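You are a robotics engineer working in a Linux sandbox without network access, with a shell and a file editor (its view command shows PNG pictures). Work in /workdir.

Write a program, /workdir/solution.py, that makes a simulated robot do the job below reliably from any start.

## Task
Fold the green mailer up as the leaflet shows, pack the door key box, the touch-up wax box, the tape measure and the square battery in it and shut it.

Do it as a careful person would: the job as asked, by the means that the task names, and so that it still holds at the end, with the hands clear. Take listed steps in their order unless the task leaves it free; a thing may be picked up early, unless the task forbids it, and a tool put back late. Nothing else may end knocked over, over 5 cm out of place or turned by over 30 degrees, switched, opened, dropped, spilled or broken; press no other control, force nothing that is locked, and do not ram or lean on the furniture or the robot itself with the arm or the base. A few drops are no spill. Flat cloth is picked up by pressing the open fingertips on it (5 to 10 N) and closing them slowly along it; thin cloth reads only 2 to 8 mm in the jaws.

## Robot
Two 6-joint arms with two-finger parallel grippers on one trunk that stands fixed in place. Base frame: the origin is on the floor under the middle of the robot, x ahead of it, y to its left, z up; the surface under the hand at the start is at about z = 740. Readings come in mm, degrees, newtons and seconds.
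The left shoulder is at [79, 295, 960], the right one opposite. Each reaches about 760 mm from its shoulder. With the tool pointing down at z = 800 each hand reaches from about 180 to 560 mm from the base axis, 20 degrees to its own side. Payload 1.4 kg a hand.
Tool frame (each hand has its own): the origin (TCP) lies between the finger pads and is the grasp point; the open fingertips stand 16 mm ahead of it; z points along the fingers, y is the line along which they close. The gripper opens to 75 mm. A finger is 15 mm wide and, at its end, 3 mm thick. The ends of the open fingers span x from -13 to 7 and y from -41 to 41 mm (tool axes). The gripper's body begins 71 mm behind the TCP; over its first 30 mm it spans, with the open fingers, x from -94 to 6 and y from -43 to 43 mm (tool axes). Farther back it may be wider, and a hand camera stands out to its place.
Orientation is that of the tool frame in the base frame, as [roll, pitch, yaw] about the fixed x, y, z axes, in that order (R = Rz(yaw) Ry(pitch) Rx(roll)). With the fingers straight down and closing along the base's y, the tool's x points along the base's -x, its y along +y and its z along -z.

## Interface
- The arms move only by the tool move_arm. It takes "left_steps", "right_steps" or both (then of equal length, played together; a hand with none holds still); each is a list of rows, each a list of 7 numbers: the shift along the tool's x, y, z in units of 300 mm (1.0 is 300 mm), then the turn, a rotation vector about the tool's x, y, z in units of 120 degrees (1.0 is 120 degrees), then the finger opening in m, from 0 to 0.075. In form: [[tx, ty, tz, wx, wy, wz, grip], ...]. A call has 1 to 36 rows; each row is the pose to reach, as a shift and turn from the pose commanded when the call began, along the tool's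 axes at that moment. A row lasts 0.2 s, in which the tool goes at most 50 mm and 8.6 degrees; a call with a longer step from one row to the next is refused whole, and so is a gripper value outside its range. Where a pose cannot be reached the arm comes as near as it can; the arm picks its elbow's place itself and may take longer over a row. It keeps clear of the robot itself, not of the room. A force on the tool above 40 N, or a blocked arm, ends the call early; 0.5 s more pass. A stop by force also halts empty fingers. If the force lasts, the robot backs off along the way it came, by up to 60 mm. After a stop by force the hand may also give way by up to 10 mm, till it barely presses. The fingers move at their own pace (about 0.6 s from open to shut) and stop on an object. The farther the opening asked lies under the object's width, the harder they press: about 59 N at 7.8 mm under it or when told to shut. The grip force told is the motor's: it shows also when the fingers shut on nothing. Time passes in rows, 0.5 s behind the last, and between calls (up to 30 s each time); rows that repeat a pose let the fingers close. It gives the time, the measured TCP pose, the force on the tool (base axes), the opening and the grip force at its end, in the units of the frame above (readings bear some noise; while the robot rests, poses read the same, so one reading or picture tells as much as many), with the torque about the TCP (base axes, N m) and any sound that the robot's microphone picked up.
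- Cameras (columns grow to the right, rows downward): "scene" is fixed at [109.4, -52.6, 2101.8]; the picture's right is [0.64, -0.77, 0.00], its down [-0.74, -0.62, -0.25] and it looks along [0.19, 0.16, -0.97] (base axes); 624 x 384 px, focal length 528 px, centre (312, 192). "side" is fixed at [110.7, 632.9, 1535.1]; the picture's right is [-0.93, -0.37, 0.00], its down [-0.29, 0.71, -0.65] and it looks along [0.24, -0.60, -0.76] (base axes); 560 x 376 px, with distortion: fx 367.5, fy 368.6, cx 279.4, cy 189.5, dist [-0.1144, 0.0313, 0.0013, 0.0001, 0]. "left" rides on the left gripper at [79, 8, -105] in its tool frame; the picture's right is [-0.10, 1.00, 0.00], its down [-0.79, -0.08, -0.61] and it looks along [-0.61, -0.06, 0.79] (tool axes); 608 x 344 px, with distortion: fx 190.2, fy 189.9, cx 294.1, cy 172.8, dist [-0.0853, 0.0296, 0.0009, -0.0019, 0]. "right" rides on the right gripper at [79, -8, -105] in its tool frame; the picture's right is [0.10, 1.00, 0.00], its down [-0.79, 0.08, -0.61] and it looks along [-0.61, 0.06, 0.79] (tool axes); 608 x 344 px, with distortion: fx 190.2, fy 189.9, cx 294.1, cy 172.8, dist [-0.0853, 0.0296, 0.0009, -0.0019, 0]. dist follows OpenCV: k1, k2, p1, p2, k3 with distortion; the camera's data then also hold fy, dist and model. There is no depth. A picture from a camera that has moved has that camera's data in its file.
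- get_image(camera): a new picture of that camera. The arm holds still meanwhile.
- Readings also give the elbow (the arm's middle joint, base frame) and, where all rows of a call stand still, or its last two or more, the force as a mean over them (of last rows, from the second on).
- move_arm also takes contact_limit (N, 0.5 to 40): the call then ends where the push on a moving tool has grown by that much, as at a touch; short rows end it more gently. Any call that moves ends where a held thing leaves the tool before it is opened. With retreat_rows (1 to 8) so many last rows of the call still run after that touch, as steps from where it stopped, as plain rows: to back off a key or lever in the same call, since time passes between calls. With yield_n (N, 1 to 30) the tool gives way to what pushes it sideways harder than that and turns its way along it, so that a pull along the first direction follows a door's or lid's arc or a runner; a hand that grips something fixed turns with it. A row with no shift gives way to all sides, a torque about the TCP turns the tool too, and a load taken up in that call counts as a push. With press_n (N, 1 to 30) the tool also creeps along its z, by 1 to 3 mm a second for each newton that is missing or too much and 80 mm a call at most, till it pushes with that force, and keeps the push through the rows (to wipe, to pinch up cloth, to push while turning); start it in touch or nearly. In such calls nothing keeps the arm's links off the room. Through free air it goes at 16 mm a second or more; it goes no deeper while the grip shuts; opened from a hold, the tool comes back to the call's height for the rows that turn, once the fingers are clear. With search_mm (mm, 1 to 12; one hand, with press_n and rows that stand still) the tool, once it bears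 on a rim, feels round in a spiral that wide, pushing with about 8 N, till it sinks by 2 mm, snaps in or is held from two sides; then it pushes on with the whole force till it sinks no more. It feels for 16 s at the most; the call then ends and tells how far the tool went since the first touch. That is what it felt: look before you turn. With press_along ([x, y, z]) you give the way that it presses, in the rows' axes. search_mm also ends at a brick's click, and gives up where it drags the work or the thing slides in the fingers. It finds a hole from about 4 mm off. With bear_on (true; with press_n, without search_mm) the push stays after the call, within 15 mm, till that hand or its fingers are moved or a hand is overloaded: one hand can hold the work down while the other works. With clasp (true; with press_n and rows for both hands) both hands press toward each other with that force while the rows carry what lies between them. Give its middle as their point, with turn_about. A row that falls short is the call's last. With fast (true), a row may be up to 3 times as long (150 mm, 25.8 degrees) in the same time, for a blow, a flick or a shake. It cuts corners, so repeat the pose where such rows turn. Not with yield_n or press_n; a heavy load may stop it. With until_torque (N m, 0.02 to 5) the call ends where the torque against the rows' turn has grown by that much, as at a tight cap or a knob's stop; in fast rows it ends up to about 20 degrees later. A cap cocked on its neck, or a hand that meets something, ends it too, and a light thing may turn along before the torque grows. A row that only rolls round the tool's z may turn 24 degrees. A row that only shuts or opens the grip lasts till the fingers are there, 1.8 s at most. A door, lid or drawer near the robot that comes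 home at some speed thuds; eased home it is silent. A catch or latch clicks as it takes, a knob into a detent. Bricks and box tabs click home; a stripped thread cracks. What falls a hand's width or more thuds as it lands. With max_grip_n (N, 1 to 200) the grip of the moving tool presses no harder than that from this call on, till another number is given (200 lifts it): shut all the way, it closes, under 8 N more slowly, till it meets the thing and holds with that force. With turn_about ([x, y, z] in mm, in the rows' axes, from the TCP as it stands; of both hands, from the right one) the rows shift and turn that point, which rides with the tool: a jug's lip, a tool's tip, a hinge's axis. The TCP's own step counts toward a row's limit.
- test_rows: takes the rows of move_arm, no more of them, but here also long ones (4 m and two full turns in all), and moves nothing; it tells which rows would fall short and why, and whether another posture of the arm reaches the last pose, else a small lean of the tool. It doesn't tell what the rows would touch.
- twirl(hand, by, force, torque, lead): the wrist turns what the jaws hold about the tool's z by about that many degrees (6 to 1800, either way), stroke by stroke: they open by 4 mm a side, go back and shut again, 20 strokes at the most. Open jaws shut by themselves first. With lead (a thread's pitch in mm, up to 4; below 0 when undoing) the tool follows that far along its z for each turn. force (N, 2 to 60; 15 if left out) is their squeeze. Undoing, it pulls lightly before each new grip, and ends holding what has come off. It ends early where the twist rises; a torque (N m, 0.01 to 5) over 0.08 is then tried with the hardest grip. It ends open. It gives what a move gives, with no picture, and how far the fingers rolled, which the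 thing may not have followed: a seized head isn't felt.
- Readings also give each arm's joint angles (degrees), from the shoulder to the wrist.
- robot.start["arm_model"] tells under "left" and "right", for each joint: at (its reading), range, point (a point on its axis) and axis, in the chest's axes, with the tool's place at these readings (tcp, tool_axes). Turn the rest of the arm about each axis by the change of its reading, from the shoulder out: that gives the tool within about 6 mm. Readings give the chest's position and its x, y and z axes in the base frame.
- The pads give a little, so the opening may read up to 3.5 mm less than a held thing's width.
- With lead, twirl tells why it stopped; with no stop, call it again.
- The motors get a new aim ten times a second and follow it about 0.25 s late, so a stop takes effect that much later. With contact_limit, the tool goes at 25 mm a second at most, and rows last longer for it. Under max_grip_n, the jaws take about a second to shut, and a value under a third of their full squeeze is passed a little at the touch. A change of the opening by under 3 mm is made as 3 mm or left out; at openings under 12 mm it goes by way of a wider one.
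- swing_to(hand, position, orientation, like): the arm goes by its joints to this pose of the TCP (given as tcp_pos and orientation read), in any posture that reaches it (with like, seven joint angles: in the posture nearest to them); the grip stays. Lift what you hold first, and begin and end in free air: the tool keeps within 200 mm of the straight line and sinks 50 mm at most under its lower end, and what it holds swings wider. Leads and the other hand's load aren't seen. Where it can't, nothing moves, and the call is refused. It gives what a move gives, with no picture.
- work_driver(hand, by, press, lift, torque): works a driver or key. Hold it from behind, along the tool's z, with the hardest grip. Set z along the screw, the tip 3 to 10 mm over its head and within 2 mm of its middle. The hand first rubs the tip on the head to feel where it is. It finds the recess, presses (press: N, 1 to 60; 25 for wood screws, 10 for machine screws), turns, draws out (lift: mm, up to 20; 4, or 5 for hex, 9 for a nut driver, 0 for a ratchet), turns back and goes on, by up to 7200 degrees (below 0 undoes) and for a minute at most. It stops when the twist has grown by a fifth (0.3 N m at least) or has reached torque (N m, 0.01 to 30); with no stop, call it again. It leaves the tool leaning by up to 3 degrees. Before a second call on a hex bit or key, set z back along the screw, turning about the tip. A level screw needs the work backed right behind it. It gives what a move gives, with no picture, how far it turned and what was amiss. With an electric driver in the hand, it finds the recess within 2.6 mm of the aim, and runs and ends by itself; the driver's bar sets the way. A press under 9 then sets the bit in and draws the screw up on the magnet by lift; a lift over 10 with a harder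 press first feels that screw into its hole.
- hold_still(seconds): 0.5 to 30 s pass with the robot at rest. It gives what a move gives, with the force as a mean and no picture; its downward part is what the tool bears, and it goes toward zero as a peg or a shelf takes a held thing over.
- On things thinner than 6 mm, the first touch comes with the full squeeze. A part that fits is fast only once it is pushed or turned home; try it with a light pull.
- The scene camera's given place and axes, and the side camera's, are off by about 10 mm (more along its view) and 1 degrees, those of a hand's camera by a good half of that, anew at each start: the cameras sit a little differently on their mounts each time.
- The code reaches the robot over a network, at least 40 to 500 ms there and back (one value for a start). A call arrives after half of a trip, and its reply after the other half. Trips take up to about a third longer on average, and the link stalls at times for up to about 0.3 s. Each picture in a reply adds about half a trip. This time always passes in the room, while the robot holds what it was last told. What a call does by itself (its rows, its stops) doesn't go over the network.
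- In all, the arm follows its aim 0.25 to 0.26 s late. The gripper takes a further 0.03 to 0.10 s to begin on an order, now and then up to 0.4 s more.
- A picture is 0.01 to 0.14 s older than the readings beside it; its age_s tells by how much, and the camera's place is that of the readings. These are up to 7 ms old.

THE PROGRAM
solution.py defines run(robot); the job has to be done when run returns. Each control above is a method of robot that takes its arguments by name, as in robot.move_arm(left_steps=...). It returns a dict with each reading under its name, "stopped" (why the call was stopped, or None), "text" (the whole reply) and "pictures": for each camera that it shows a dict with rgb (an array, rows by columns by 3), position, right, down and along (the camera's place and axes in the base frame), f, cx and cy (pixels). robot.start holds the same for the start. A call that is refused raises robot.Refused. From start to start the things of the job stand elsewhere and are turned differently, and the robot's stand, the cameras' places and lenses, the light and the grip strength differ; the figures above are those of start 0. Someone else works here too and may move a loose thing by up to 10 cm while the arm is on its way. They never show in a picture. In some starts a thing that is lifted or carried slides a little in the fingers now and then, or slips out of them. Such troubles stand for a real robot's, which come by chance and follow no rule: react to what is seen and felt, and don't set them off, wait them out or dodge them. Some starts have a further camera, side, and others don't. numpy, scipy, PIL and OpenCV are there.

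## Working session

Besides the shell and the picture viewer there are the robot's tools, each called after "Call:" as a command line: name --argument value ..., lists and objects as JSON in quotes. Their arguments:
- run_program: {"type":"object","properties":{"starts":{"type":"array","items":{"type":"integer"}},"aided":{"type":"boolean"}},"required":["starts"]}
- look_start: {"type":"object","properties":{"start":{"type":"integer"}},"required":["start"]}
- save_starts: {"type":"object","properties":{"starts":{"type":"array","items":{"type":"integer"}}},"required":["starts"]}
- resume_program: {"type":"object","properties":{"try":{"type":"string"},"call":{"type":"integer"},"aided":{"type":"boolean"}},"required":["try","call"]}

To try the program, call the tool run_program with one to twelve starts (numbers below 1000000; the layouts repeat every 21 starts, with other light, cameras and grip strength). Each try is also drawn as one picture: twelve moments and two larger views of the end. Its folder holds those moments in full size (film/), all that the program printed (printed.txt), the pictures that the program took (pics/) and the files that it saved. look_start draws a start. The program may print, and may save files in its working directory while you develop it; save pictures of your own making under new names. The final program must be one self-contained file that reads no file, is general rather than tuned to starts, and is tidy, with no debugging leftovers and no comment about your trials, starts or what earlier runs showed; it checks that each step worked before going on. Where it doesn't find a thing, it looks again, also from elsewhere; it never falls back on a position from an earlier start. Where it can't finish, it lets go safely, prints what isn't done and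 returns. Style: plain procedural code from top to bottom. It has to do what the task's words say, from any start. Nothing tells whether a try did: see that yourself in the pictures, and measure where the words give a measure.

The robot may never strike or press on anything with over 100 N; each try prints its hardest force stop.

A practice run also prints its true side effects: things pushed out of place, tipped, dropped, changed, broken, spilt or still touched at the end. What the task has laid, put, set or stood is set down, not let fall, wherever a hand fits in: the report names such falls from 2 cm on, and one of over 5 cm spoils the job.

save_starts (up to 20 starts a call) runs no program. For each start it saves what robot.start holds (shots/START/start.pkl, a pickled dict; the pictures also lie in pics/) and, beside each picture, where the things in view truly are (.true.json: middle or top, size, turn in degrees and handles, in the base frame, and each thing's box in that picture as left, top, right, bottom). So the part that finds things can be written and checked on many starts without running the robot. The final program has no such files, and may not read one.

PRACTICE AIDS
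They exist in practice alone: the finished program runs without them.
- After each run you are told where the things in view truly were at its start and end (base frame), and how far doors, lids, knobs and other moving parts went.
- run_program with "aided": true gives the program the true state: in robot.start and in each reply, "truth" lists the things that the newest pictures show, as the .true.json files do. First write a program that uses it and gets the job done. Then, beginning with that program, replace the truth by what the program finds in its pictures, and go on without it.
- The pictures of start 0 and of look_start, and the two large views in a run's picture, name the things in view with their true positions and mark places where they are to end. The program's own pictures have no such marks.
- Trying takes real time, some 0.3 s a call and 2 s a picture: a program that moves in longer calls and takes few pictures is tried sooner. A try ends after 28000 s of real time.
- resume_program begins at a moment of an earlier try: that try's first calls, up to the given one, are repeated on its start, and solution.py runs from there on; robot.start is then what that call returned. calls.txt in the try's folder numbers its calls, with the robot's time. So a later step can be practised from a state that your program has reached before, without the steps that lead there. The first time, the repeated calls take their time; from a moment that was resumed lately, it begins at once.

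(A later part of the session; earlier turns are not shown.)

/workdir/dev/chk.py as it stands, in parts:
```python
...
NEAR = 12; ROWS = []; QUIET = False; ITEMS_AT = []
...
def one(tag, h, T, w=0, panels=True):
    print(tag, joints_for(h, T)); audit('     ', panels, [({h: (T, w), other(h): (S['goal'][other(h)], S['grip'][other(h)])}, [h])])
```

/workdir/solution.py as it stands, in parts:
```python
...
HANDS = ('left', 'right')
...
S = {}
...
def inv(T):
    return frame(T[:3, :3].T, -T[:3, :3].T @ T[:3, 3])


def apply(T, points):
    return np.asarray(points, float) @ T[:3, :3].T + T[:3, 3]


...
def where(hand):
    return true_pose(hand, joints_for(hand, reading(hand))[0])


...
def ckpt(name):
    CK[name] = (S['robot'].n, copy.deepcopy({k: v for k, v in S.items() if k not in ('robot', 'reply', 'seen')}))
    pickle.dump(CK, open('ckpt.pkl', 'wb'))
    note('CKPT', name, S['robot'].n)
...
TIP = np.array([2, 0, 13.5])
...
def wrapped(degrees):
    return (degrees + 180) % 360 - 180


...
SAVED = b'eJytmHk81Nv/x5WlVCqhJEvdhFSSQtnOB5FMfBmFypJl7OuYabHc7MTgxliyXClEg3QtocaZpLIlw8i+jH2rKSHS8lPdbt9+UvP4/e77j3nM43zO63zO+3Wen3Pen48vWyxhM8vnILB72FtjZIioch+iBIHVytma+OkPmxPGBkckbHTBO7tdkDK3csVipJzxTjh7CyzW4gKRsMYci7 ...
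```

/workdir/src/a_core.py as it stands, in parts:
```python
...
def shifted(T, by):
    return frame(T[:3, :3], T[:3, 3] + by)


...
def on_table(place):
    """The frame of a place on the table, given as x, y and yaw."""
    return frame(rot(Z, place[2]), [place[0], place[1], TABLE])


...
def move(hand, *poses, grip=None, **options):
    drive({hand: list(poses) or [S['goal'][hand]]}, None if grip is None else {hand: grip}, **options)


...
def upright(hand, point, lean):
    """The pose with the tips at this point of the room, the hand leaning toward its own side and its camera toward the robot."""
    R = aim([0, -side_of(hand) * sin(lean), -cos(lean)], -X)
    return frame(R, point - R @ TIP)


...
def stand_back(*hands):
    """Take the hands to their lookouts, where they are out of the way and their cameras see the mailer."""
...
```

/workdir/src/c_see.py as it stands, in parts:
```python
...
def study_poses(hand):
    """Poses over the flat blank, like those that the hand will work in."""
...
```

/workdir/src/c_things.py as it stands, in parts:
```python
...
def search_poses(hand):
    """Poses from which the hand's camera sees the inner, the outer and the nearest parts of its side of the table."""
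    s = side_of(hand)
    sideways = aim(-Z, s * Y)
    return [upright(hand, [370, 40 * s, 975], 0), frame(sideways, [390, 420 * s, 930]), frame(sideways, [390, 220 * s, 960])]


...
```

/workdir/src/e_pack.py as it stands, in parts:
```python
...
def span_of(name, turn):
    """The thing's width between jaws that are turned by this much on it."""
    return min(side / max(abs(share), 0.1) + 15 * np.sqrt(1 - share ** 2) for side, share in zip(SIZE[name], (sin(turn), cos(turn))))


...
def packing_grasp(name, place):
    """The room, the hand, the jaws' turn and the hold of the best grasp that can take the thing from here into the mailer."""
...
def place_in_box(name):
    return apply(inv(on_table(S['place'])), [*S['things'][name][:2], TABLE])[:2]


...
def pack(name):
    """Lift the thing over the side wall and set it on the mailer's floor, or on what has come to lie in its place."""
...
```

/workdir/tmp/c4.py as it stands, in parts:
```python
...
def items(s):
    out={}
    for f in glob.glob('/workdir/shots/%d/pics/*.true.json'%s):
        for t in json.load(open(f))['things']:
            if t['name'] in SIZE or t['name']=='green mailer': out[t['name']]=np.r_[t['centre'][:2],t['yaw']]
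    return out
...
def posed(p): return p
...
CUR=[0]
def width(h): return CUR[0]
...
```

```bash
cd /workdir; cat src/e_pack.py src/f_run.py
```

```text
# ---------------------------------------------------------------- moving the things

# Each thing's place in the mailer (u, v), the turn of the jaws on it, how far before its middle it is gripped,
# and the hand's lean toward the robot and tilt toward the right.
PACKING = {'door key box': (-48, 4, 0, 0, 29, 12), 'touch-up wax box': (-4, 4, 0, 0, 29, 0),
           'tape measure': (46, 20, 0, 7, 34, -12), 'square battery': (44, -22, 90, -3, 22, -12)}


def corners_of(name, place):
    return apply(on_table(place), np.array([(a, b, 1) for a in (-1, 0, 1) for b in (-1, 0, 1)]) * [*np.divide(SIZE[name], 2), THICK / 2])


def hold_on(turn, lean, before=0, tilt=0):
    """The hand's pose in a thing's frame, with its lowest fingertip just over the table."""
    R = rot(Z, turn) @ rot(X, tilt) @ rot(Y, -lean) @ np.diag([-1.0, 1, -1])
    lowest = min((R @ ([x, y, 16] - TIP))[2] for x in (-3, 7) for y in (-28, 28))
    return frame(R, rot(Z, turn) @ (-before * X) + (2.5 - lowest) * Z - R @ TIP)


def span_of(name, turn):
    """The thing's width between jaws that are turned by this much on it."""
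    return min(side / max(abs(share), 0.1) + 15 * np.sqrt(1 - share ** 2) for side, share in zip(SIZE[name], (sin(turn), cos(turn))))


def room_at(hand, name, T, opening):
    """How freely the hand gets to this pose at a thing: the least of its joints' leeway and its gaps to all that is near."""
    room = min(leeway(hand, T), leeway(hand, shifted(T, 45 * Z)))
    if room < 0:
        return room
    centres, radii = (part[len(BALLS) - 21:] for part in bulk(hand, T, opening))
    x, _, z = centres.T
    robot = np.hypot(np.maximum(x - 171, 0), np.maximum(np.maximum(z - 864, 779 - z - 45), 0)) - radii
    leaflet = max(555, apply(T, TIP)[0] + 45) + 0.5 * (z - TABLE) - x - radii
    near = np.vstack([corners_of(thing, place) for thing, place in S['things'].items() if thing != name]
                     + [folded(on_table(S['place']), S['folds'], RIM_POINT)])
    near = np.vstack([near[near[:, 2] > TABLE + 6], np.zeros(3)])
    return min(room, robot.min(), leaflet.min(), (np.linalg.norm(centres[:, None] - near, axis=2) - radii[:, None]).min())


def packing_grasp(name, place):
    """The room, the hand, the jaws' turn and the hold of the best grasp that can take the thing from here into the mailer."""
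    _, _, first, before, lean, _ = PACKING[name]
    hand = HANDS[int(place[1] < 0)]
    grasps = [(turn, hold_on(turn, lean, before)) for turn in range(first, 360, 90 if len(set(SIZE[name])) == 1 else 180)]
    return max(((room_at(hand, name, on_table(place) @ hold, span_of(name, turn) + 24), hand, turn, hold) for turn, hold in grasps),
               key=lambda grasp: grasp[0])


def any_grasp(name, place):
    """The same for a grasp that only has to get the thing away from here; a square and level one is liked best."""
    grasps = []
    for hand in HANDS:
        for square in range(0, 360, 90):
            for skew, lean, tilt in np.stack(np.meshgrid([0, -15, 15, -30, 30], [24, 12, 33, 0, -15, -30], [0, -12, 12]), -1).reshape(-1, 3):
                span, hold = span_of(name, square + skew), hold_on(square + skew, lean, 0, tilt)
                if span < 56:
                    room = room_at(hand, name, on_table(place) @ hold, span + 24)
                    liking = min(room, 14) - abs(skew) / 6 - abs(tilt) / 3 - abs(lean - 20) / 40 + 4 * (side_of(hand) * place[1] > 0)
                    grasps.append((liking - 50 * (room < 2), room, hand, square + skew, hold))
    return max(grasps, key=lambda grasp: grasp[0])[1:]


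def pick_up(name, plan):
    """Look at the thing from just above it and grip it as the plan says. Gives the hand and its hold."""
    for _ in range(3):
        place = S['things'][name]
        room, hand, turn, hold = plan(name, place)
        expect(room > 1, f'the {name} is out of reach')
        stand_back(other(hand))
        move(hand, *by_joints(hand, shifted(on_table(place) @ hold, 60 * Z)), grip=75, step=42, turn=7.5, rest=1)
        clearness, found = spot_thing(posed(photo(hand)), name, place)
        expect(clearness > 0.6, f'the {name} is no longer where it was')
        period = 90 if len(set(SIZE[name])) == 1 else 180
        found[2] = place[2] + (found[2] - place[2] + period / 2) % period - period / 2
        S['things'][name] = found
        if np.linalg.norm(found - place) < 15:
            break
    T, span = on_table(found) @ hold, span_of(name, turn)
    move(hand, shifted(T, 26 * Z), grip=min(75, span + 24), step=15)
    move(hand, T, step=6, rest=1)
    move(hand, grip=0, max_grip_n=25, rest=3)
    expect(min(SIZE[name]) - 6 < width(hand) < span + 9, f'the fingers missed the {name}')
    S['carrying'] = hand
    move(hand, shifted(T, 28 * Z), step=10)
    return hand, hold


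def carry(hand, T):
    """Take the thing in the hand to this pose without letting it sink on the way."""
    path = by_joints(hand, T)
    heights = np.linspace(apply(S['goal'][hand], TIP)[2], apply(T, TIP)[2], len(path) + 1)[1:]
    move(hand, *[shifted(P, (height - apply(P, TIP)[2]) * Z) for P, height in zip(path, heights)], step=30, turn=6)


def put_down(hand, name, T, gap):
    """Set the thing down with the hand at this pose, open the jaws by the gap and lift the hand off."""
    move(hand, shifted(T, 20 * Z), step=12)
    move(hand, T, step=5, rest=1)
    expect(width(hand) > min(SIZE[name]) - 6, f'the {name} slipped out of the fingers')
    S['carrying'] = None
    move(hand, grip=min(75, width(hand) + gap), rest=2)
    move(hand, shifted(T, 25 * Z), step=8, max_grip_n=200)
    move(hand, shifted(T, 80 * Z))


def is_aside(name):
    """Whether the thing lies clear of the work and can be taken from there into the mailer."""
    place = S['things'][name]
    return np.abs(corners_of(name, place)[:, 1]).min() > 305 and packing_grasp(name, place)[0] > 8


def put_aside(name):
    hand, hold = pick_up(name, any_grasp)

    def liking(place):
        others = [np.linalg.norm(place[:2] - p[:2]) - 85 for thing, p in S['things'].items() if thing != name]
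        clear = np.abs(corners_of(name, place)[:, 1]).min() - 308
        room = min(room_at(hand, name, on_table(place) @ hold, width(hand) + 14), packing_grasp(name, place)[0], clear, *others)
        return min(room, 18) - abs(place[0] - S['things'][name][0]) / 100

    place = max((np.array([x, 348 * side_of(hand), yaw], float) for x in range(350, 531, 30) for yaw in range(0, 360, 30)), key=liking)
    carry(hand, shifted(on_table(place) @ hold, 28 * Z))
    put_down(hand, name, on_table(place) @ hold, 14)


def place_in_box(name):
    return apply(inv(on_table(S['place'])), [*S['things'][name][:2], TABLE])[:2]


def is_packed(name):
    return np.all(np.abs(place_in_box(name)) < [70, 44])


def pack(name):
    """Lift the thing over the side wall and set it on the mailer's floor, or on what has come to lie in its place."""
    u, v, _, before, lean, tilt = PACKING[name]
    hand, _ = pick_up(name, packing_grasp)
    taken = any(np.all(np.abs(place_in_box(thing) - [u, v]) < 22) for thing in S['things'] if thing != name)
    floor = CARD + THICK * taken + 0.4 * abs(tilt) * width(hand) / 44
    T = on_table(S['place']) @ frame(rot(Z, 90) @ rot(X, tilt), [u, v, floor]) @ hold_on(0, lean, before)
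    beside = shifted(T, in_box(-side_of(hand) * 165 - u, -10 - max(v, 0), 0))
    carry(hand, shifted(beside, 26 * Z))
    move(hand, shifted(beside, 68 * Z), shifted(T, in_box(0, -10 - max(v, 0), 68)), shifted(T, 58 * Z), step=20)
    put_down(hand, name, T, 8)


# ---------------------------------------------------------------- the job

def let_go():
    """Set down what is carried, open the fingers and draw both hands back the way they point."""
    if S['carrying'] and width(S['carrying']) > 15:
        T = where(S['carrying'])
        try:
            move(S['carrying'], shifted(T, (TABLE + 8 - apply(T, TIP)[2]) * Z), step=5, contact_limit=10)
        except RuntimeError:
            pass
    S['holder'] = S['carrying'] = None
    for hand in HANDS:
        T = where(hand)
        if apply(T, TIP)[2] < TABLE + 200:
            move(hand, T, grip=min(75, width(hand) + 16 * (width(hand) > 1)), rest=3, max_grip_n=200)
            move(hand, shifted(T, 10 * Z - 30 * T[:3, 2]), shifted(T, 50 * Z - 80 * T[:3, 2]), step=10)


def attempt(what, step, done, changed=(), things=(), tries=3):
    """Do the step till the pictures show it done; changed names the folds and things those things that it may move."""
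    for _ in range(tries):
        if done():
            break
        before = dict(S['folds'])
        try:
            step()
        except RuntimeError as trouble:
            print(f'Trouble with {what}: {trouble}.')
            S['folds'] = before
            let_go()
        survey(*changed)
        if things:
            find_things(*things)
    expect(done(), f'{what} failed')


def hold(hand, wall=88):
    """Have this hand, or none, hold the mailer by its front wall."""
    if S['holder'] not in (None, hand):
        release_front()
        survey()
    if S['holder'] != hand:
        take_front(hand, wall)
        survey()


def is_near(goal, distance, turn):
    return np.linalg.norm(S['place'][:2] - goal[:2]) < distance and abs(wrapped(S['place'][2] - goal[2])) < turn


def front_hand():
    """The hand on the front wall's side of the blank when it lies crosswise."""
    return HANDS[int(cos(S['place'][2]) > 0)]


def measure_up():
    for _ in range(3):
        try:
            calibrate()
            break
        except RuntimeError as trouble:
            print(f'Trouble with measuring the mailer: {trouble}.')
    expect('scene' in S, 'measuring the mailer failed')
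    survey()


def clear_table():
    find_things(*SIZE)
    for name in sorted(SIZE, key=lambda name: -abs(S['things'][name][1])):
        attempt(f'putting the {name} aside', lambda: put_aside(name), lambda: is_aside(name), things=[name], tries=4)


def raise_long_walls():
    limit = max(568, apply(on_table(S['place']), RIM_POINT)[:, 0].max())
    goal = np.array([min(limit - 211, 385), 40 * side_of(front_hand()), 90 + 90 * side_of(front_hand())])

    def crease():
        if S['folds']['front'] < 15:
            lift_front_edge(front_hand())
        crease_long_walls(front_hand())

    attempt('laying the mailer crosswise', lambda: drag_blank(goal, limit), lambda: is_near(goal, 22, 8), tries=7)
    attempt('creasing the front and back walls', crease, lambda: S['folds']['front'] > 35 and S['folds']['back'] > 18, ['back', 'front'])
    attempt('raising the front and back walls', lambda: overfold_long_walls(front_hand()),
            lambda: min(S['folds']['front'], S['folds']['back']) > 63, ['back', 'front'], tries=2)
    attempt('turning the mailer', lambda: turn_mailer(other(front_hand())), lambda: is_near(WORK, 70, 20), ['back', 'front'])


def turn_ears_in(hand):
    def open_ears():
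        return [wall for wall in ('back', 'front') if S['folds'][f'{hand} {wall} ear'] < 55]

    def fold():
        hold(other(hand), 83)
        for wall in open_ears():
            fold_ear(hand, wall)

    attempt(f'turning the {hand} ears in', fold, lambda: not open_ears(), ['back', f'{hand} back ear', f'{hand} front ear'])


def close_side(hand):
    def fold():
        hold(other(hand))
        leaning = S['folds'][other(hand) + ' outer'] < 45
        S['clicks'] = 0
        travel(hand, from_side(hand, 200, -5, 110, 50), grip=0)
        if leaning:
            right_back_wall(hand)
        if S['folds'][hand + ' outer'] < 30:
            get_under_flap(hand)
        crease_wall_top(hand)
        if leaning:
            right_back_wall(hand)
        roll_side_wall(hand)
        seat_side_wall(hand)

    def latched():
        return S['folds'][hand + ' outer'] > 80 and S['folds'][hand + ' top'] + S['folds'][hand + ' inner'] > 160

    attempt(f'closing the {hand} side wall', fold, latched, ['back', hand + ' outer', hand + ' top', hand + ' inner'])


def pack_things():
    def fetch():
        hold(None)
        (pack if packing_grasp(name, S['things'][name])[0] > 4 else put_aside)(name)

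    hold(None)
    find_things(*SIZE)
    for name in PACKING:
        attempt(f'packing the {name}', fetch, lambda: is_packed(name), things=[name], tries=5)


def close_lid():
    def tuck():
        hold('right', 90)
        crease_tuck('left')

    def wing():
        hold(other(hand), 90)
        fold_wing(hand)

    def shut():
        hold(None)
        shut_lid('right')

    attempt('folding the tuck flap', tuck, lambda: S['folds']['tuck'] > 38, ['lid', 'tuck'])
    for hand in HANDS:
        attempt(f'folding the {hand} wing', wing, lambda: S['folds'][hand + ' wing'] > 78, ['lid', hand + ' wing'])
    attempt('shutting the lid', shut, lambda: S['folds']['lid'] > 83, ['lid', 'tuck'])


def run(robot):
    S.clear()
    S.update(robot=robot, reply=robot.start, error=dict.fromkeys(HANDS, np.zeros(len(ERROR_SIGMA))), mount={}, astray=set(),
             folds=dict.fromkeys(FOLDS, 0.0), things={}, holder=None, carrying=None, clicks=0)
    S['command'], S['goal'] = ({hand: reading(hand) for hand in HANDS} for _ in range(2))
    S['grip'] = {hand: min(75.0, width(hand)) for hand in HANDS}
    try:
        measure_up()
        clear_table()
        raise_long_walls()
        for hand in HANDS:
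            turn_ears_in(hand)
        for hand in HANDS[::-1]:
            close_side(hand)
        pack_things()
        close_lid()
        print('The mailer is folded, packed and shut.')
    except (RuntimeError, robot.Refused) as trouble:
        print(f'Not done: {trouble}. The mailer is not packed and shut.')
        try:
            let_go()
            stand_back(*HANDS)
        except (RuntimeError, robot.Refused) as trouble:
            print(f'The hands are not clear: {trouble}.')
```

```bash
cd /workdir; cat dev/chk.py dev/dbg.py dev/mk.py; cat tmp/c1.py tmp/c4.py
```

```text
# offline checker: fake robot that follows the goal poses
import sys, inspect
for f in SRC.split(): exec(open('/workdir/src/%s.py' % f).read())
from scipy.spatial import cKDTree
np.set_printoptions(precision=0, suppress=True, linewidth=200)
_o = {}
for f in 'base cam model vis dbg act clear view'.split(): exec(open('/workdir/dev/%s.py' % f).read(), _o)
short = _o['short']
LEAF = [((646, 148), (546, -260)), ((578, 420), (578, -260))]; SKIP = ()
def leaf_gap(P):
    g = 1e9
    for a, b in LEAF:
        a, b = np.array(a, float), np.array(b, float); t = unit(np.r_[b - a, 0]); n = np.cross(Z, t); up = cos(28) * Z + sin(28) * n; m = np.cross(up, t)
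        q = P - np.r_[a, 740]; s, h, d = q @ t, q @ up, q @ (cos(28) * n - sin(28) * Z)
        e = np.hypot(np.maximum(0, np.maximum(-s, s - np.linalg.norm(b - a))), np.maximum(0, h - 300))
        g = min(g, np.where(e > 0, np.hypot(e, d), -d).min())
    return g
NEAR = 12; ROWS = []; QUIET = False; ITEMS_AT = []
def audit(tag, transit, seq):
    worst = {}
    def low(k, v): worst[k] = min(worst.get(k, 1e9), v)
    F = panel_frames(S['folds']); box = on_table(S['place'])
    for st, moving in seq:
        parts = {h: _o['hand_parts'](h, *st[h]) for h in HANDS}
        allp = {h: np.vstack(list(parts[h].values())) for h in HANDS}
        low('pair', cKDTree(allp['left'][::3]).query(allp['right'][::3])[0].min())
        for h in moving:
            T, w = st[h]; q = joints_for(h, T); H = h[0].upper()
            m = np.r_[np.minimum(q - LOWEST, HIGHEST - q), q[2] - 30]; low(H + ' J%d' % m.argmin(), m.min())
            low(H + ' slab', _o['body_gap'](_o['spheres'](h, T, w)[0])); [low('%s %s~leaf' % (H, k), leaf_gap(P)) for k, P in parts[h].items()]
            for k, P in parts[h].items():
                if k[0] != 'f': low('%s %s~table' % (H, k), P[:, 2].min() - TABLE)
                out = P[(np.abs(P[:, 1]) > 310) & (P[:, 0] > 290)]
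                if len(out): low('%s %s~item' % (H, k), out[:, 2].min() - TABLE - 17)
                if transit:
                    for n in PANELS: low('%s %s~%s' % (H, k, short(n)), _o['panel_gap'](P[::2], box @ F[n], PANELS[n][3]))
    lim = lambda k: 8 if ' J' in k else 20 if k == 'pair' else 15 if 'slab' in k or 'leaf' in k else 6 if 'table' in k or 'item' in k else NEAR
    bad = ['%s %.0f' % kv for kv in worst.items() if kv[1] < lim(kv[0]) and not any(k in kv[0] for k in SKIP)]
    if bad and not QUIET: print('  ', tag, '(%d rows):' % len(seq), ', '.join(bad))
def drive(paths, grips=None, step=25.0, turn=5.0, rest=0, **options):
    rows = in_rows(S['goal'], paths, grips or {}, step, turn); n = len(list(rows.values())[0])
    S['time'] = S.get('time', 0) + 0.2 * (n + rest) + 1.0
    st = [f for f in inspect.stack()[1:5] if f.function not in ('move', 'travel', 'drive')][0]
    seq = [({h: rows[h][i] if h in rows else (S['goal'][h], S['grip'][h]) for h in HANDS}, list(rows)) for i in sorted(set(range(0, n, 2)) | {n - 1})]
    if not QUIET: audit('%s:%d' % (st.function, st.lineno), step >= 40 or st.function in ALWAYS, seq)
    for h in rows: S['goal'][h], S['grip'][h] = rows[h][-1]
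ALWAYS = ()
def width(hand): return 70 if inspect.stack()[1].function == 'lift_front_edge' else 3
def where(hand): return S['goal'][hand]
class Fake:
    def hold_still(s, **k): pass
S.update(robot=Fake(), goal={h: lookout(h) for h in HANDS}, grip=dict.fromkeys(HANDS, 75), astray=set(), clicks=0, folds=dict.fromkeys(FOLDS, 0.0), holder=None, carrying=None)
def show(tag=''):
    _o['SHOTS'].append((tag, panel_frames(S['folds']), on_table(S['place']), {h: _o['hand_parts'](h, S['goal'][h], S['grip'][h]) for h in HANDS}))
render = _o['render']

def one(tag, h, T, w=0, panels=True):
    print(tag, joints_for(h, T)); audit('     ', panels, [({h: (T, w), other(h): (S['goal'][other(h)], S['grip'][other(h)])}, [h])])

import pickle, re
np.set_printoptions(precision=1, suppress=True, linewidth=200)
DOWN = np.diag([-1., 1, -1])
LOG = []
def truth():
    return {t['name'].replace('green mailer ', ''): t for t in S.get('seen', S['reply']).get('truth', [])}
def true_box(r=None):
    t = {t['name']: t for t in (r or S['reply'])['truth']}['green mailer']
    return frame(rot(Z, t['yaw']), [t['centre'][0], t['centre'][1], 740.0])
def short(n):
    return ''.join(w[0] for w in n.split()).upper() if ' ' in n else n
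def angles(r=None):
    r = r or S['reply']
    out = []
    for t in r.get('truth', []):
        if t['name'] == 'green mailer': out.append('box(%d,%d,%d;%d,%d)' % (*(np.array(t['centre']) - [0, 0, 741]), t['yaw'], t['tilt']))
    return ' '.join(out + sorted('%s=%.0f' % (short(t['name'][13:]), t['now']) for t in r.get('truth', []) if 'now' in t and abs(t['now']) > 0.9))
def show(tag, *hands):
    r = S['reply']
    for h in hands:
        T = reading(h); C = S['cmd'][h]
        print(tag, h[0], 't%.1f' % r['clock'], 'p', T[:3, 3], 'p-cmd', T[:3, 3] - C[:3, 3], 'rot', C[:3, :3] @ turn_of(inv(C) @ T), 'F', np.array(r[h + '_ft_force']), 'w', r[h + '_gripper_width'], r['stopped'] or '')
def snap(cam, tag=''):
    p = look(cam)
    LOG.append({'tag': tag, 'cam': cam, 'pic': p, 'reply': {k: v for k, v in S['reply'].items() if k != 'pictures'}, 'truth': S['seen'].get('truth'), 'cmd': dict(S['cmd'])})
    pickle.dump(LOG, open('log.pkl', 'wb'))
    return p

def tool(tip, z, x, offset=(0, 0, 16)):
    """pose in the world for a tip given in the box frame"""
    R = aim(z, x)
    return S['box'] @ frame(R, np.asarray(tip, float) - R @ offset)
def tip(h, offset=(0, 0, 16)):
    return apply(inv(S['box']) @ where(h), offset)
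def tell(tag, *hands):
    r = S['reply']
    for h in hands:
        G = apply(inv(S['box']) @ S['goal'][h], [0, 0, 16])
        print(tag, h[0], 't%.0f' % r['clock'], 'tip', tip(h), 'goal', G, 'F', np.array(r[h + '_ft_force']) @ S['box'][:3, :3], 'w', r[h + '_gripper_width'], r['stopped'] or '', r.get('sound') or '')
def calibrate():
    t = {t['name']: t for t in S['reply']['truth']}['green mailer']
    S['places'] = [np.array([t['centre'][0], t['centre'][1], t['yaw']])]
    S['box'] = box_frame(S['places'][0])
    c = S['box'][:3, 3]
    park = {'left': frame(DOWN, [300, 330, 900]), 'right': frame(DOWN, [300, -330, 900])}
    drive({h: [park[h]] for h in HANDS}, step=35, turn=6)
    for h in HANDS:
        s = 1 if h == 'left' else -1
        pics = []
        for d, z, x in (([20, 60 * s, 100], [0, 0, -1], [-1, 0, 0]), ([0, -30 * s, 60], [0, -0.4 * s, -1], [-1, 0, 0]), ([20, 70 * s, 60], [0.1, -0.3 * s, -1], [0, s, 0]), ([-50, 20 * s, 60], [0.4, 0, -1], [-1, 0.5 * s, 0])):
            move(h, frame(aim(z, x), c + d), rest=1, step=35, turn=6)
            pics.append(photo(h))
        print('mount', fit_mount(h, pics), S['mount'][h][:3, 3], [sight_blank(p) for p in pics])
        move(h, park[h], step=35, turn=6)
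    r = fit_arms()
    print('res', np.abs(r).max(), np.std(r), S['places'], S['error'])
def save_state():
    print('STATE', repr({k: S[k] for k in ('places',)}))
    pickle.dump({k: v for k, v in S.items() if k not in ('robot', 'reply', 'seen')}, open('state_%d.pkl' % S['reply']['clock'], 'wb'))
def test(h, *poses):
    rows = [inv(S['cmd'][h]) @ T for T in poses]
    r = S['robot'].test_rows(**{h + '_steps': [[*map(float, M[:3, 3] / 300), *map(float, turn_of(M) / 120), S['grip'][h] / 1000] for M in rows]})
    return r
import copy, base64, zlib
CK = {}
class Counter:
    def __init__(s, robot, n=0): s.robot, s.n, s.start, s.Refused = robot, n, robot.start, robot.Refused
    def __getattr__(s, name):
        def f(**k):
            s.n += 1
            return getattr(s.robot, name)(**k)
        return f
def ckpt(name):
    CK[name] = (S['robot'].n, copy.deepcopy({k: v for k, v in S.items() if k not in ('robot', 'reply', 'seen')}))
    pickle.dump(CK, open('ckpt.pkl', 'wb'))
    note('CKPT', name, S['robot'].n)
def resume(robot):
    start_up(Counter(robot))
    if 'SAVED' in globals():
        name, n, st = pickle.loads(zlib.decompress(base64.b64decode(SAVED)))
        S.update(st); S['robot'].n = n
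        return name
def true_angle(name):
    for t in S['reply']['truth']:
        if t['name'] == 'green mailer ' + name: return t['now']
def truth_pose():
    loc = {'front wall': (0, -54), 'back wall': (0, 54), 'right outer wall': (88.3, 0), 'left outer wall': (-88.3, 0)}
    t = {t['name']: t for t in S['reply']['truth']}['green mailer']
    return np.array([t['centre'][0], t['centre'][1], t['yaw']])
def follow_truth():
    """shift the believed box by what the truth has moved since the first call"""
    if 'truth0' not in S: S['truth0'] = (truth_pose(), S['places'][-1].copy())
    return box_frame(S['truth0'][1] + truth_pose() - S['truth0'][0])
def locate(*a, **k):
    S['box'] = follow_truth()
def state(tag, *hands):
    r = S['reply']
    note(tag, *['%s%s w%.0f F%s' % (h[0], tip(h, (2, 0, 13.5)).round().astype(int), r[h + '_gripper_width'], (np.array(r[h + '_ft_force']) @ S['box'][:3, :3]).round().astype(int)) for h in hands], angles(), (r['stopped'] or '')[:60], *re.findall(r'[^\n]*(?:click|thud|crack|[Ss]ound|hear)[^\n]*', r['text'])[:1], *['SHORT ' + x[:75] for x in re.findall(r'row \d+: ([^)]*short[^)]*)', r['text'].replace(' (1 is at the shoulder)', ''))[:1]])

def note(*a):
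    with open('log.txt', 'a') as f: print(*a, file=f)
import sys, pickle, base64, zlib, glob, py_compile
src = ''.join(open('/workdir/dev/%s.py' % f).read() for f in sys.argv[1].split())
if len(sys.argv) > 2:
    d = glob.glob('/workdir/runs/%s*' % sys.argv[2])[0]
    n, st = pickle.load(open(d + '/ckpt.pkl', 'rb'))[sys.argv[3]]
    src += '\nSAVED = %r\n' % base64.b64encode(zlib.compress(pickle.dumps((sys.argv[3], n, st))))
    print('resume', d.split('/')[-1], n)
open('/workdir/solution.py', 'w').write(src)
py_compile.compile('/workdir/solution.py', doraise=True)
SRC='a_core b_model d_fold'
exec(open('/workdir/dev/chk.py').read())
def st(f,*a):
    print(f.__name__,*a); f(*a)
def back(): stand_back(*[h for h in HANDS if h!=S['holder']])
S['place']=np.array([360,40,180.])
st(lift_front_edge,'left'); st(crease_long_walls,'left'); back(); st(overfold_long_walls,'left'); back(); st(turn_mailer,'right'); back()
st(take_front,'right',83); st(fold_ear,'left','back'); st(fold_ear,'left','front'); back(); release_front(); back()
st(take_front,'left',83); st(fold_ear,'right','back'); st(fold_ear,'right','front'); back(); S['folds']['back']=68
travel('right',from_side('right',200,-5,90,50))
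for f in right_back_wall,get_under_flap,crease_wall_top,right_back_wall,roll_side_wall,seat_side_wall: st(f,'right')
back(); release_front(); back(); st(take_front,'right',90); travel('left',from_side('left',200,-5,90,50))
for f in get_under_flap,crease_wall_top,roll_side_wall,seat_side_wall: st(f,'left')
back(); st(crease_tuck,'left'); back(); st(fold_wing,'left'); back(); release_front(); back(); st(take_front,'left',90); st(fold_wing,'right'); back(); release_front(); back(); st(shut_lid,'right'); back()
print(S['time'])
SRC='a_core b_model c_see c_things d_fold e_pack f_run'
exec(open('/workdir/dev/chk.py').read())
import json,glob,time; SKIP=('leaf','item')
def items(s):
    out={}
    for f in glob.glob('/workdir/shots/%d/pics/*.true.json'%s):
        for t in json.load(open(f))['things']:
            if t['name'] in SIZE or t['name']=='green mailer': out[t['name']]=np.r_[t['centre'][:2],t['yaw']]
    return out
def photo(c): return None
def posed(p): return p
def spot_thing(pic,name,near=None): return 2,S['things'][name].copy()
CUR=[0]
def width(h): return CUR[0]
_pd=put_down
def put_down(hand,name,T,gap):
    _pd(hand,name,T,gap); B=T@inv(LAST[3]); S['things'][name]=np.r_[B[:2,3],np.degrees(np.arctan2(B[1,0],B[0,0]))]
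_ag=any_grasp
def any_grasp(n,p):
    global LAST
    LAST=_ag(n,p); CUR[0]=span_of(n,LAST[2])-1; R=rot(Z,-LAST[2])@LAST[3][:3,:3]
    print('  ',n,p,'room %.0f'%LAST[0],LAST[1],'turn',LAST[2],'lean %.0f tilt %.0f'%(np.degrees(np.arcsin(R[0,2])),np.degrees(np.arctan2(R[2,1],R[1,1]))),end=''); return LAST
if __name__=='__main__':
  for s in map(int,sys.argv[1:]):
    T=items(s); S['place']=T.pop('green mailer'); S['things']=T; print(s); t0=time.time()
    for name in sorted(SIZE, key=lambda name: -abs(S['things'][name][1])):
        if not is_aside(name):
            try: put_aside(name); stand_back(*HANDS); print(' ->',S['things'][name],is_aside(name))
            except RuntimeError as e: print('FAIL',e)
```

```bash
cd /workdir; cat > dev/hooks.py <<'EOF'


# ================================================================ dev hooks
import pickle, copy, base64, zlib, inspect, time, traceback
np.set_printoptions(precision=1, suppress=True, linewidth=220)
DEV = {'n': 0, 'skip': None, 'ck': {}, 'shots': 0, 'truth': {}, 'depth': 0}
TRUTH_NAME = {'front wall': 'front', 'back wall': 'back', 'lid': 'lid', 'tuck flap': 'tuck'}
for _s in HANDS:
    TRUTH_NAME.update({_s + ' front ear': _s + ' front ear', _s + ' back ear': _s + ' back ear', _s + ' lid wing': _s + ' wing',
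                       _s + ' outer wall': _s + ' outer', _s + ' wall top': _s + ' top', _s + ' inner wall': _s + ' inner'})
def note(*a):
    with open('log.txt', 'a') as f: print(*a, file=f)
def short(n): return ''.join(w[0] for w in n.split()).upper() if ' ' in n else n[0].upper() + n[1]
class Counter:
    def __init__(s, robot): s.robot, s.start, s.Refused = robot, robot.start, robot.Refused
    def __getattr__(s, name):
        def f(**k):
            DEV['n'] += 1
            r = getattr(s.robot, name)(**k)
            take_truth(r)
            return r
        return f
def take_truth(r):
    if 'truth' not in r: return
    DEV['raw'] = r['truth']; DEV['fresh'] = set()
    for t in r['truth']:
        n = t['name']
        if n == 'green mailer' or n in SIZE: DEV['truth'][n] = np.array([*t['centre'][:2], t['yaw'], t['centre'][2], t.get('tilt', 0)]); DEV['fresh'].add(n)
        elif 'now' in t and n[13:] in TRUTH_NAME: DEV['truth'][TRUTH_NAME[n[13:]]] = t['now']; DEV['fresh'].add(TRUTH_NAME[n[13:]])
def mapped(name='green mailer'):
    if name not in DEV['truth']: return None
    T = DEV.get('map', np.eye(4)) @ on_table(DEV['truth'][name][:3])
    return np.r_[T[:2, 3], np.degrees(np.arctan2(T[1, 0], T[0, 0]))]
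def ints(v): return '(' + ','.join('%d' % round(x) for x in v) + ')'
def truth_line():
    if 'green mailer' not in DEV['truth']: return ''
    b = DEV['truth']['green mailer']
    return 'box%s%s ' % (ints(mapped()), '^%d/%d' % (b[3] - 741, b[4]) if b[3] > 743 or b[4] > 2 else '') + ' '.join('%s=%.0f' % (short(n), DEV['truth'][n]) for n in FOLDS if n in DEV['fresh'] and abs(DEV['truth'][n]) > 2.5)
_play = play
def play(paths, grips, **options):
    DEV['depth'] += 1
    try: _play(paths, grips, **options)
    finally:
        DEV['depth'] -= 1
        r = S['reply']; f = sys._getframe(1)
        while f.f_code.co_name in ('play', 'drive', 'move', 'travel', '<listcomp>', '<dictcomp>'): f = f.f_back
        if r['stopped'] or 'short by' in r['text'] or not DEV['depth'] and f.f_code.co_name not in ('find_command',):
            B = on_table(S['place']) if 'place' in S else np.eye(4)
            note('  %d t%.0f %s:%d' % (DEV['n'], r['clock'], f.f_code.co_name, f.f_lineno - f.f_code.co_firstlineno),
                 *['%s%s w%.0f F%s' % (h[0], ints(apply(inv(B) @ where(h), TIP)), width(h), ints(np.array(r[h + '_ft_force']) @ B[:3, :3])) for h in paths], truth_line(),
                 *['STOP ' + r['stopped'][:90]] * 1 if r['stopped'] else [], *re.findall(r'heard[^\n]*', r['text'])[:1],
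                 *['SHORT ' + x[:110] for x in re.findall(r'row \d+: ([^)]*short[^)]*)', r['text'].replace(' (1 is at the shoulder)', ''))[:1]])
import sys
def light_state(): return copy.deepcopy({k: v for k, v in S.items() if k not in ('robot', 'reply', 'pictures')})
_photo = photo
def photo(camera):
    pic = _photo(camera)
    DEV.setdefault('photos', []).append(dict({k: v for k, v in pic.items() if k != 'green'}, rgb=pic['rgb'].astype(np.uint8)))
    return pic
def dump(kind, **more):
    DEV['shots'] += 1
    pickle.dump(dict(more, kind=kind, n=DEV['n'], pics=DEV.get('photos', []), truth=copy.deepcopy(DEV['truth']), fresh=set(DEV.get('fresh', ())), map=DEV.get('map'), after=light_state()), open('%s_%04d.pkl' % (kind, DEV['n']), 'wb'))
    DEV['photos'] = []
_calibrate = calibrate
def calibrate():
    t0 = time.process_time()
    try: _calibrate()
    finally: dump('cal')
    if 'green mailer' in DEV['truth']: DEV['map'] = on_table(S['place']) @ inv(on_table(DEV['truth']['green mailer'][:3]))
    note('CAL', S['place'], DEV['truth'].get('green mailer'), S['error'], 'cpu %.0f' % (time.process_time() - t0))
_survey = survey
def survey(*changed, **k):
    if DEV['skip']: return
    before, t0 = light_state(), time.process_time(); DEV['photos'] = []
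    try: _survey(*changed, **k)
    except RuntimeError as e:
        note('SURVEY FAILED', e)
        if not OVERRIDE: raise
    finally: dump('survey', before=before, changed=changed)
    tr = DEV['truth']
    note('SURVEY', DEV['n'], ints(S['place']), 'err', wrapped(S['place'] - mapped()) if tr else '', ' '.join('%s=%.0f%s' % (short(n), S['folds'][n], '/%.0f' % tr[n] if n in DEV.get('fresh', ()) else '') for n in FOLDS if max(abs(S['folds'][n]), abs(tr.get(n, 0))) > 4), 'cpu %.1f' % (time.process_time() - t0))
    if OVERRIDE and tr:
        if np.abs(wrapped(S['place'] - mapped())).max() > 5: S['place'] = mapped(); note('OVERRIDE place')
        for n in FOLDS:
            if n in DEV['fresh'] and abs(S['folds'][n] - tr[n]) > 12: S['folds'][n] = tr[n]; note('OVERRIDE', n)
_find_things = find_things
def find_things(*names):
    if DEV['skip']: return
    try: _find_things(*names)
    except RuntimeError as e:
        note('FIND FAILED', e)
        if not OVERRIDE: raise
    finally:
        if DEV.get('photos'): dump('find', names=names)
    for n in names:
        p, t = S['things'].get(n), mapped(n)
        note('THING', n, p, 'true', t, DEV['truth'][n][3:] if t is not None else '', 'in box', place_in_box(n) if p is not None else '')
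        if OVERRIDE and t is not None and (p is None or np.linalg.norm(p[:2] - t[:2]) > 12): S['things'][n] = t; note('OVERRIDE', n)
_spot = spot_thing
def spot_thing(pic, name, near=None):
    c, p = _spot(pic, name, near)
    if near is not None:
        note('   SPOT', name, '%.1f' % c, p, 'true', mapped(name)); dump('spot', name=name, near=near)
    return c, p
_hold, _measure_up, _attempt = hold, measure_up, attempt
def hold(*a):
    if not DEV['skip']: _hold(*a)
def measure_up():
    if 'SAVED' in globals():
        DEV['skip'], DEV['n'], st, DEV['map'], DEV['truth'] = pickle.loads(zlib.decompress(base64.b64decode(SAVED)))
        S.update(st); take_truth(S['reply'])
    else: _measure_up()
def attempt(what, *a, **k):
    if DEV['skip']:
        if what != DEV['skip']: return
        DEV['skip'] = None
        S['pictures'] = [posed(photo(c)) for c in ('scene', *[h for h in HANDS if h != S['holder']])]
    else:
        DEV['ck'][what] = (what, DEV['n'], light_state(), DEV.get('map'), copy.deepcopy(DEV['truth'])); pickle.dump(DEV['ck'], open('ckpt.pkl', 'wb'))
    note('ATTEMPT', what, 'call', DEV['n'], 't%.0f' % S['reply']['clock'])
    if STOP and what.startswith(STOP): raise KeyboardInterrupt
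    _attempt(what, *a, **k)
_print = print
def print(*a, **k):
    if 'file' not in k: note('PRINT', *a)
    _print(*a, **k)
_run = run
def run(robot):
    take_truth(robot.start)
    try: _run(Counter(robot))
    except KeyboardInterrupt: note('STOPPED')
    except Exception: note(traceback.format_exc()); raise
    note('END t%.0f calls %d' % (S['reply']['clock'], DEV['n']))
EOF
cat > dev/build.py <<'EOF'
# python3 dev/build.py [dev] [override] [stop=TEXT] [run=045_start11 at=TEXT] [extra=file]
import sys, pickle, base64, zlib, glob, py_compile
opt = dict((a.split('=', 1) + [1])[:2] for a in sys.argv[1:])
src = '\n\n\n'.join(open('/workdir/src/%s.py' % f).read().strip('\n') for f in 'a_core b_model c_see c_things d_fold e_pack f_run'.split()) + '\n'
if 'extra' in opt: src += open(opt['extra']).read()
if opt:
    src += '\nOVERRIDE, STOP = %r, %r\n' % ('override' in opt, opt.get('stop')) + open('/workdir/dev/hooks.py').read()
if 'run' in opt:
    d = glob.glob('/workdir/runs/%s*' % opt['run'])[0]
    ck = pickle.load(open(d + '/ckpt.pkl', 'rb'))
    st = [v for k, v in ck.items() if opt['at'] in k][0]
    src += '\nSAVED = %r\n' % base64.b64encode(zlib.compress(pickle.dumps(st)))
    print('resume', d.split('/')[-1], 'call', st[1], st[0])
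open('/workdir/solution.py', 'w').write(src)
py_compile.compile('/workdir/solution.py', doraise=True)
print(len(src.splitlines()), 'lines')
EOF
cat > tmp/c5.py <<'EOF'
exec(open('/workdir/tmp/c4.py').read().split("if __name__")[0])
SKIP=()
S['place']=WORK.copy(); S['things']={}
for h in HANDS:
    for T in study_poses(h)+search_poses(h): one('study '+h,h,T,75,False)
S['folds'].update(front=88,back=89,**{h+' '+k:90 for h in HANDS for k in('outer','top','inner','front ear','back ear')})
S['things']={'door key box':np.array([440,348,0.]),'touch-up wax box':np.array([350,348,0.]),'tape measure':np.array([440,-348,0.]),'square battery':np.array([350,-348,90.])}
ALWAYS=('pack','put_down','carry'); NEAR=4; SKIP=('item',)
put_down=_pd
for n in PACKING:
    print(n, packing_grasp(n,S['things'][n])[:3]); CUR[0]=span_of(n,PACKING[n][2])-1; pack(n); stand_back(*HANDS); S['things'][n]=np.r_[apply(on_table(S['place']),[*PACKING[n][:2],0])[:2],0]
EOF
python3 tmp/c5.py
```

```text
study left [-2.3 23.6 81.7 75.9 60.  -2.6]
study left [26.3 38.1 78.8 63.1 90.  26.3]
study left [  3.1  35.  109.7  25.9  40.4   9.2]
study left [  8.9  22.7 119.5  24.3  61.   71.2]
study left [ 41.5  29.6  97.9  31.9 107.2  38.4]
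study left [37.5 46.8 71.3 53.3 78.9 17.2]
study left [ 31.1  21.8 116.8  21.6  60.6 -53.7]
study left [36.1 43.1 43.1 93.8 90.  36.1]
         (1 rows): L J3 -6
study left [ -13.    15.5   98.4   66.2   90.  -103. ]
study left [ 20.6  17.8  88.5  73.7  90.  -69.4]
study right [-2.3 23.6 81.7 75.9 60.  -2.6]
study right [26.3 38.1 78.8 63.1 90.  26.3]
study right [  3.1  35.  109.7  25.9  40.4   9.2]
study right [  8.9  22.7 119.5  24.3  61.   71.2]
study right [ 41.5  29.6  97.9  31.9 107.2  38.4]
study right [37.5 46.8 71.3 53.3 78.9 17.2]
study right [ 31.1  21.8 116.8  21.6  60.6 -53.7]
study right [36.1 43.1 43.1 93.8 90.  36.1]
         (1 rows): R J3 -6
study right [ -13.    15.5   98.4   66.2   90.  -103. ]
study right [ 20.6  17.8  88.5  73.7  90.  -69.4]
door key box (np.float64(47.322863382871304), 'left', 0)
   put_down:98 (3 rows): L f+~lid 4, L f-~lid 4
   put_down:101 (1 rows): L f+~lid 4, L f-~base 3, L f-~lid 4
   put_down:102 (3 rows): L f+~lid 4, L f-~lid 4
   stand_back:295 (7 rows): L f-~tuck 0, L body~tuck 0
touch-up wax box (np.float64(25.555571106729673), 'left', 0)
   put_down:98 (3 rows): L f+~lid 4, L f-~lid 4
   put_down:101 (1 rows): L f+~lid 4, L f-~lid 4
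   put_down:102 (3 rows): L f+~lid 4, L f-~lid 4
   stand_back:295 (7 rows): L f+~tuck 0, L f-~tuck 0, L body~tuck 3
tape measure (np.float64(40.22667929805519), 'right', 0)
   put_down:98 (3 rows): R f+~lid 4, R f-~lid 4
   put_down:101 (1 rows): R f+~base 3, R f+~lid 4, R f-~lid 4
   put_down:102 (3 rows): R f+~lid 4
   stand_back:295 (8 rows): R f+~tuck 0, R body~tuck 1
square battery (np.float64(33.75821909103942), 'right', 270)
   put_down:101 (1 rows): R f+~base 4
   stand_back:295 (7 rows): R f+~tuck 0, R body~tuck 0
```

```bash
cd /workdir; python3 - <<'EOF'
import re
p='src/c_things.py'; s=open(p).read()
s=s.replace("upright(hand, [370, 40 * s, 975], 0)","upright(hand, [370, 50 * s, 925], 10)"); open(p,'w').write(s)
p='src/e_pack.py'; s=open(p).read()
s=s.replace("""    put_down(hand, name, T, 8)
""","""    put_down(hand, name, T, 8)
    move(hand, shifted(beside, 110 * Z))
"""); open(p,'w').write(s)
EOF
python3 tmp/c5.py | grep -v "^study"; python3 dev/build.py dev override
```

```text
door key box (np.float64(47.322863382871304), 'left', 0)
   put_down:98 (3 rows): L f+~lid 4, L f-~lid 4
   put_down:101 (1 rows): L f+~lid 4, L f-~base 3, L f-~lid 4
   put_down:102 (3 rows): L f+~lid 4, L f-~lid 4
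touch-up wax box (np.float64(25.555571106729673), 'left', 0)
   put_down:98 (3 rows): L f+~lid 4, L f-~lid 4
   put_down:101 (1 rows): L f+~lid 4, L f-~lid 4
   put_down:102 (3 rows): L f+~lid 4, L f-~lid 4
tape measure (np.float64(40.22667929805519), 'right', 0)
   put_down:98 (3 rows): R f+~lid 4, R f-~lid 4
   put_down:101 (1 rows): R f+~base 3, R f+~lid 4, R f-~lid 4
   put_down:102 (3 rows): R f+~lid 4
square battery (np.float64(33.75821909103942), 'right', 270)
   put_down:101 (1 rows): R f+~base 4
1593 lines
```

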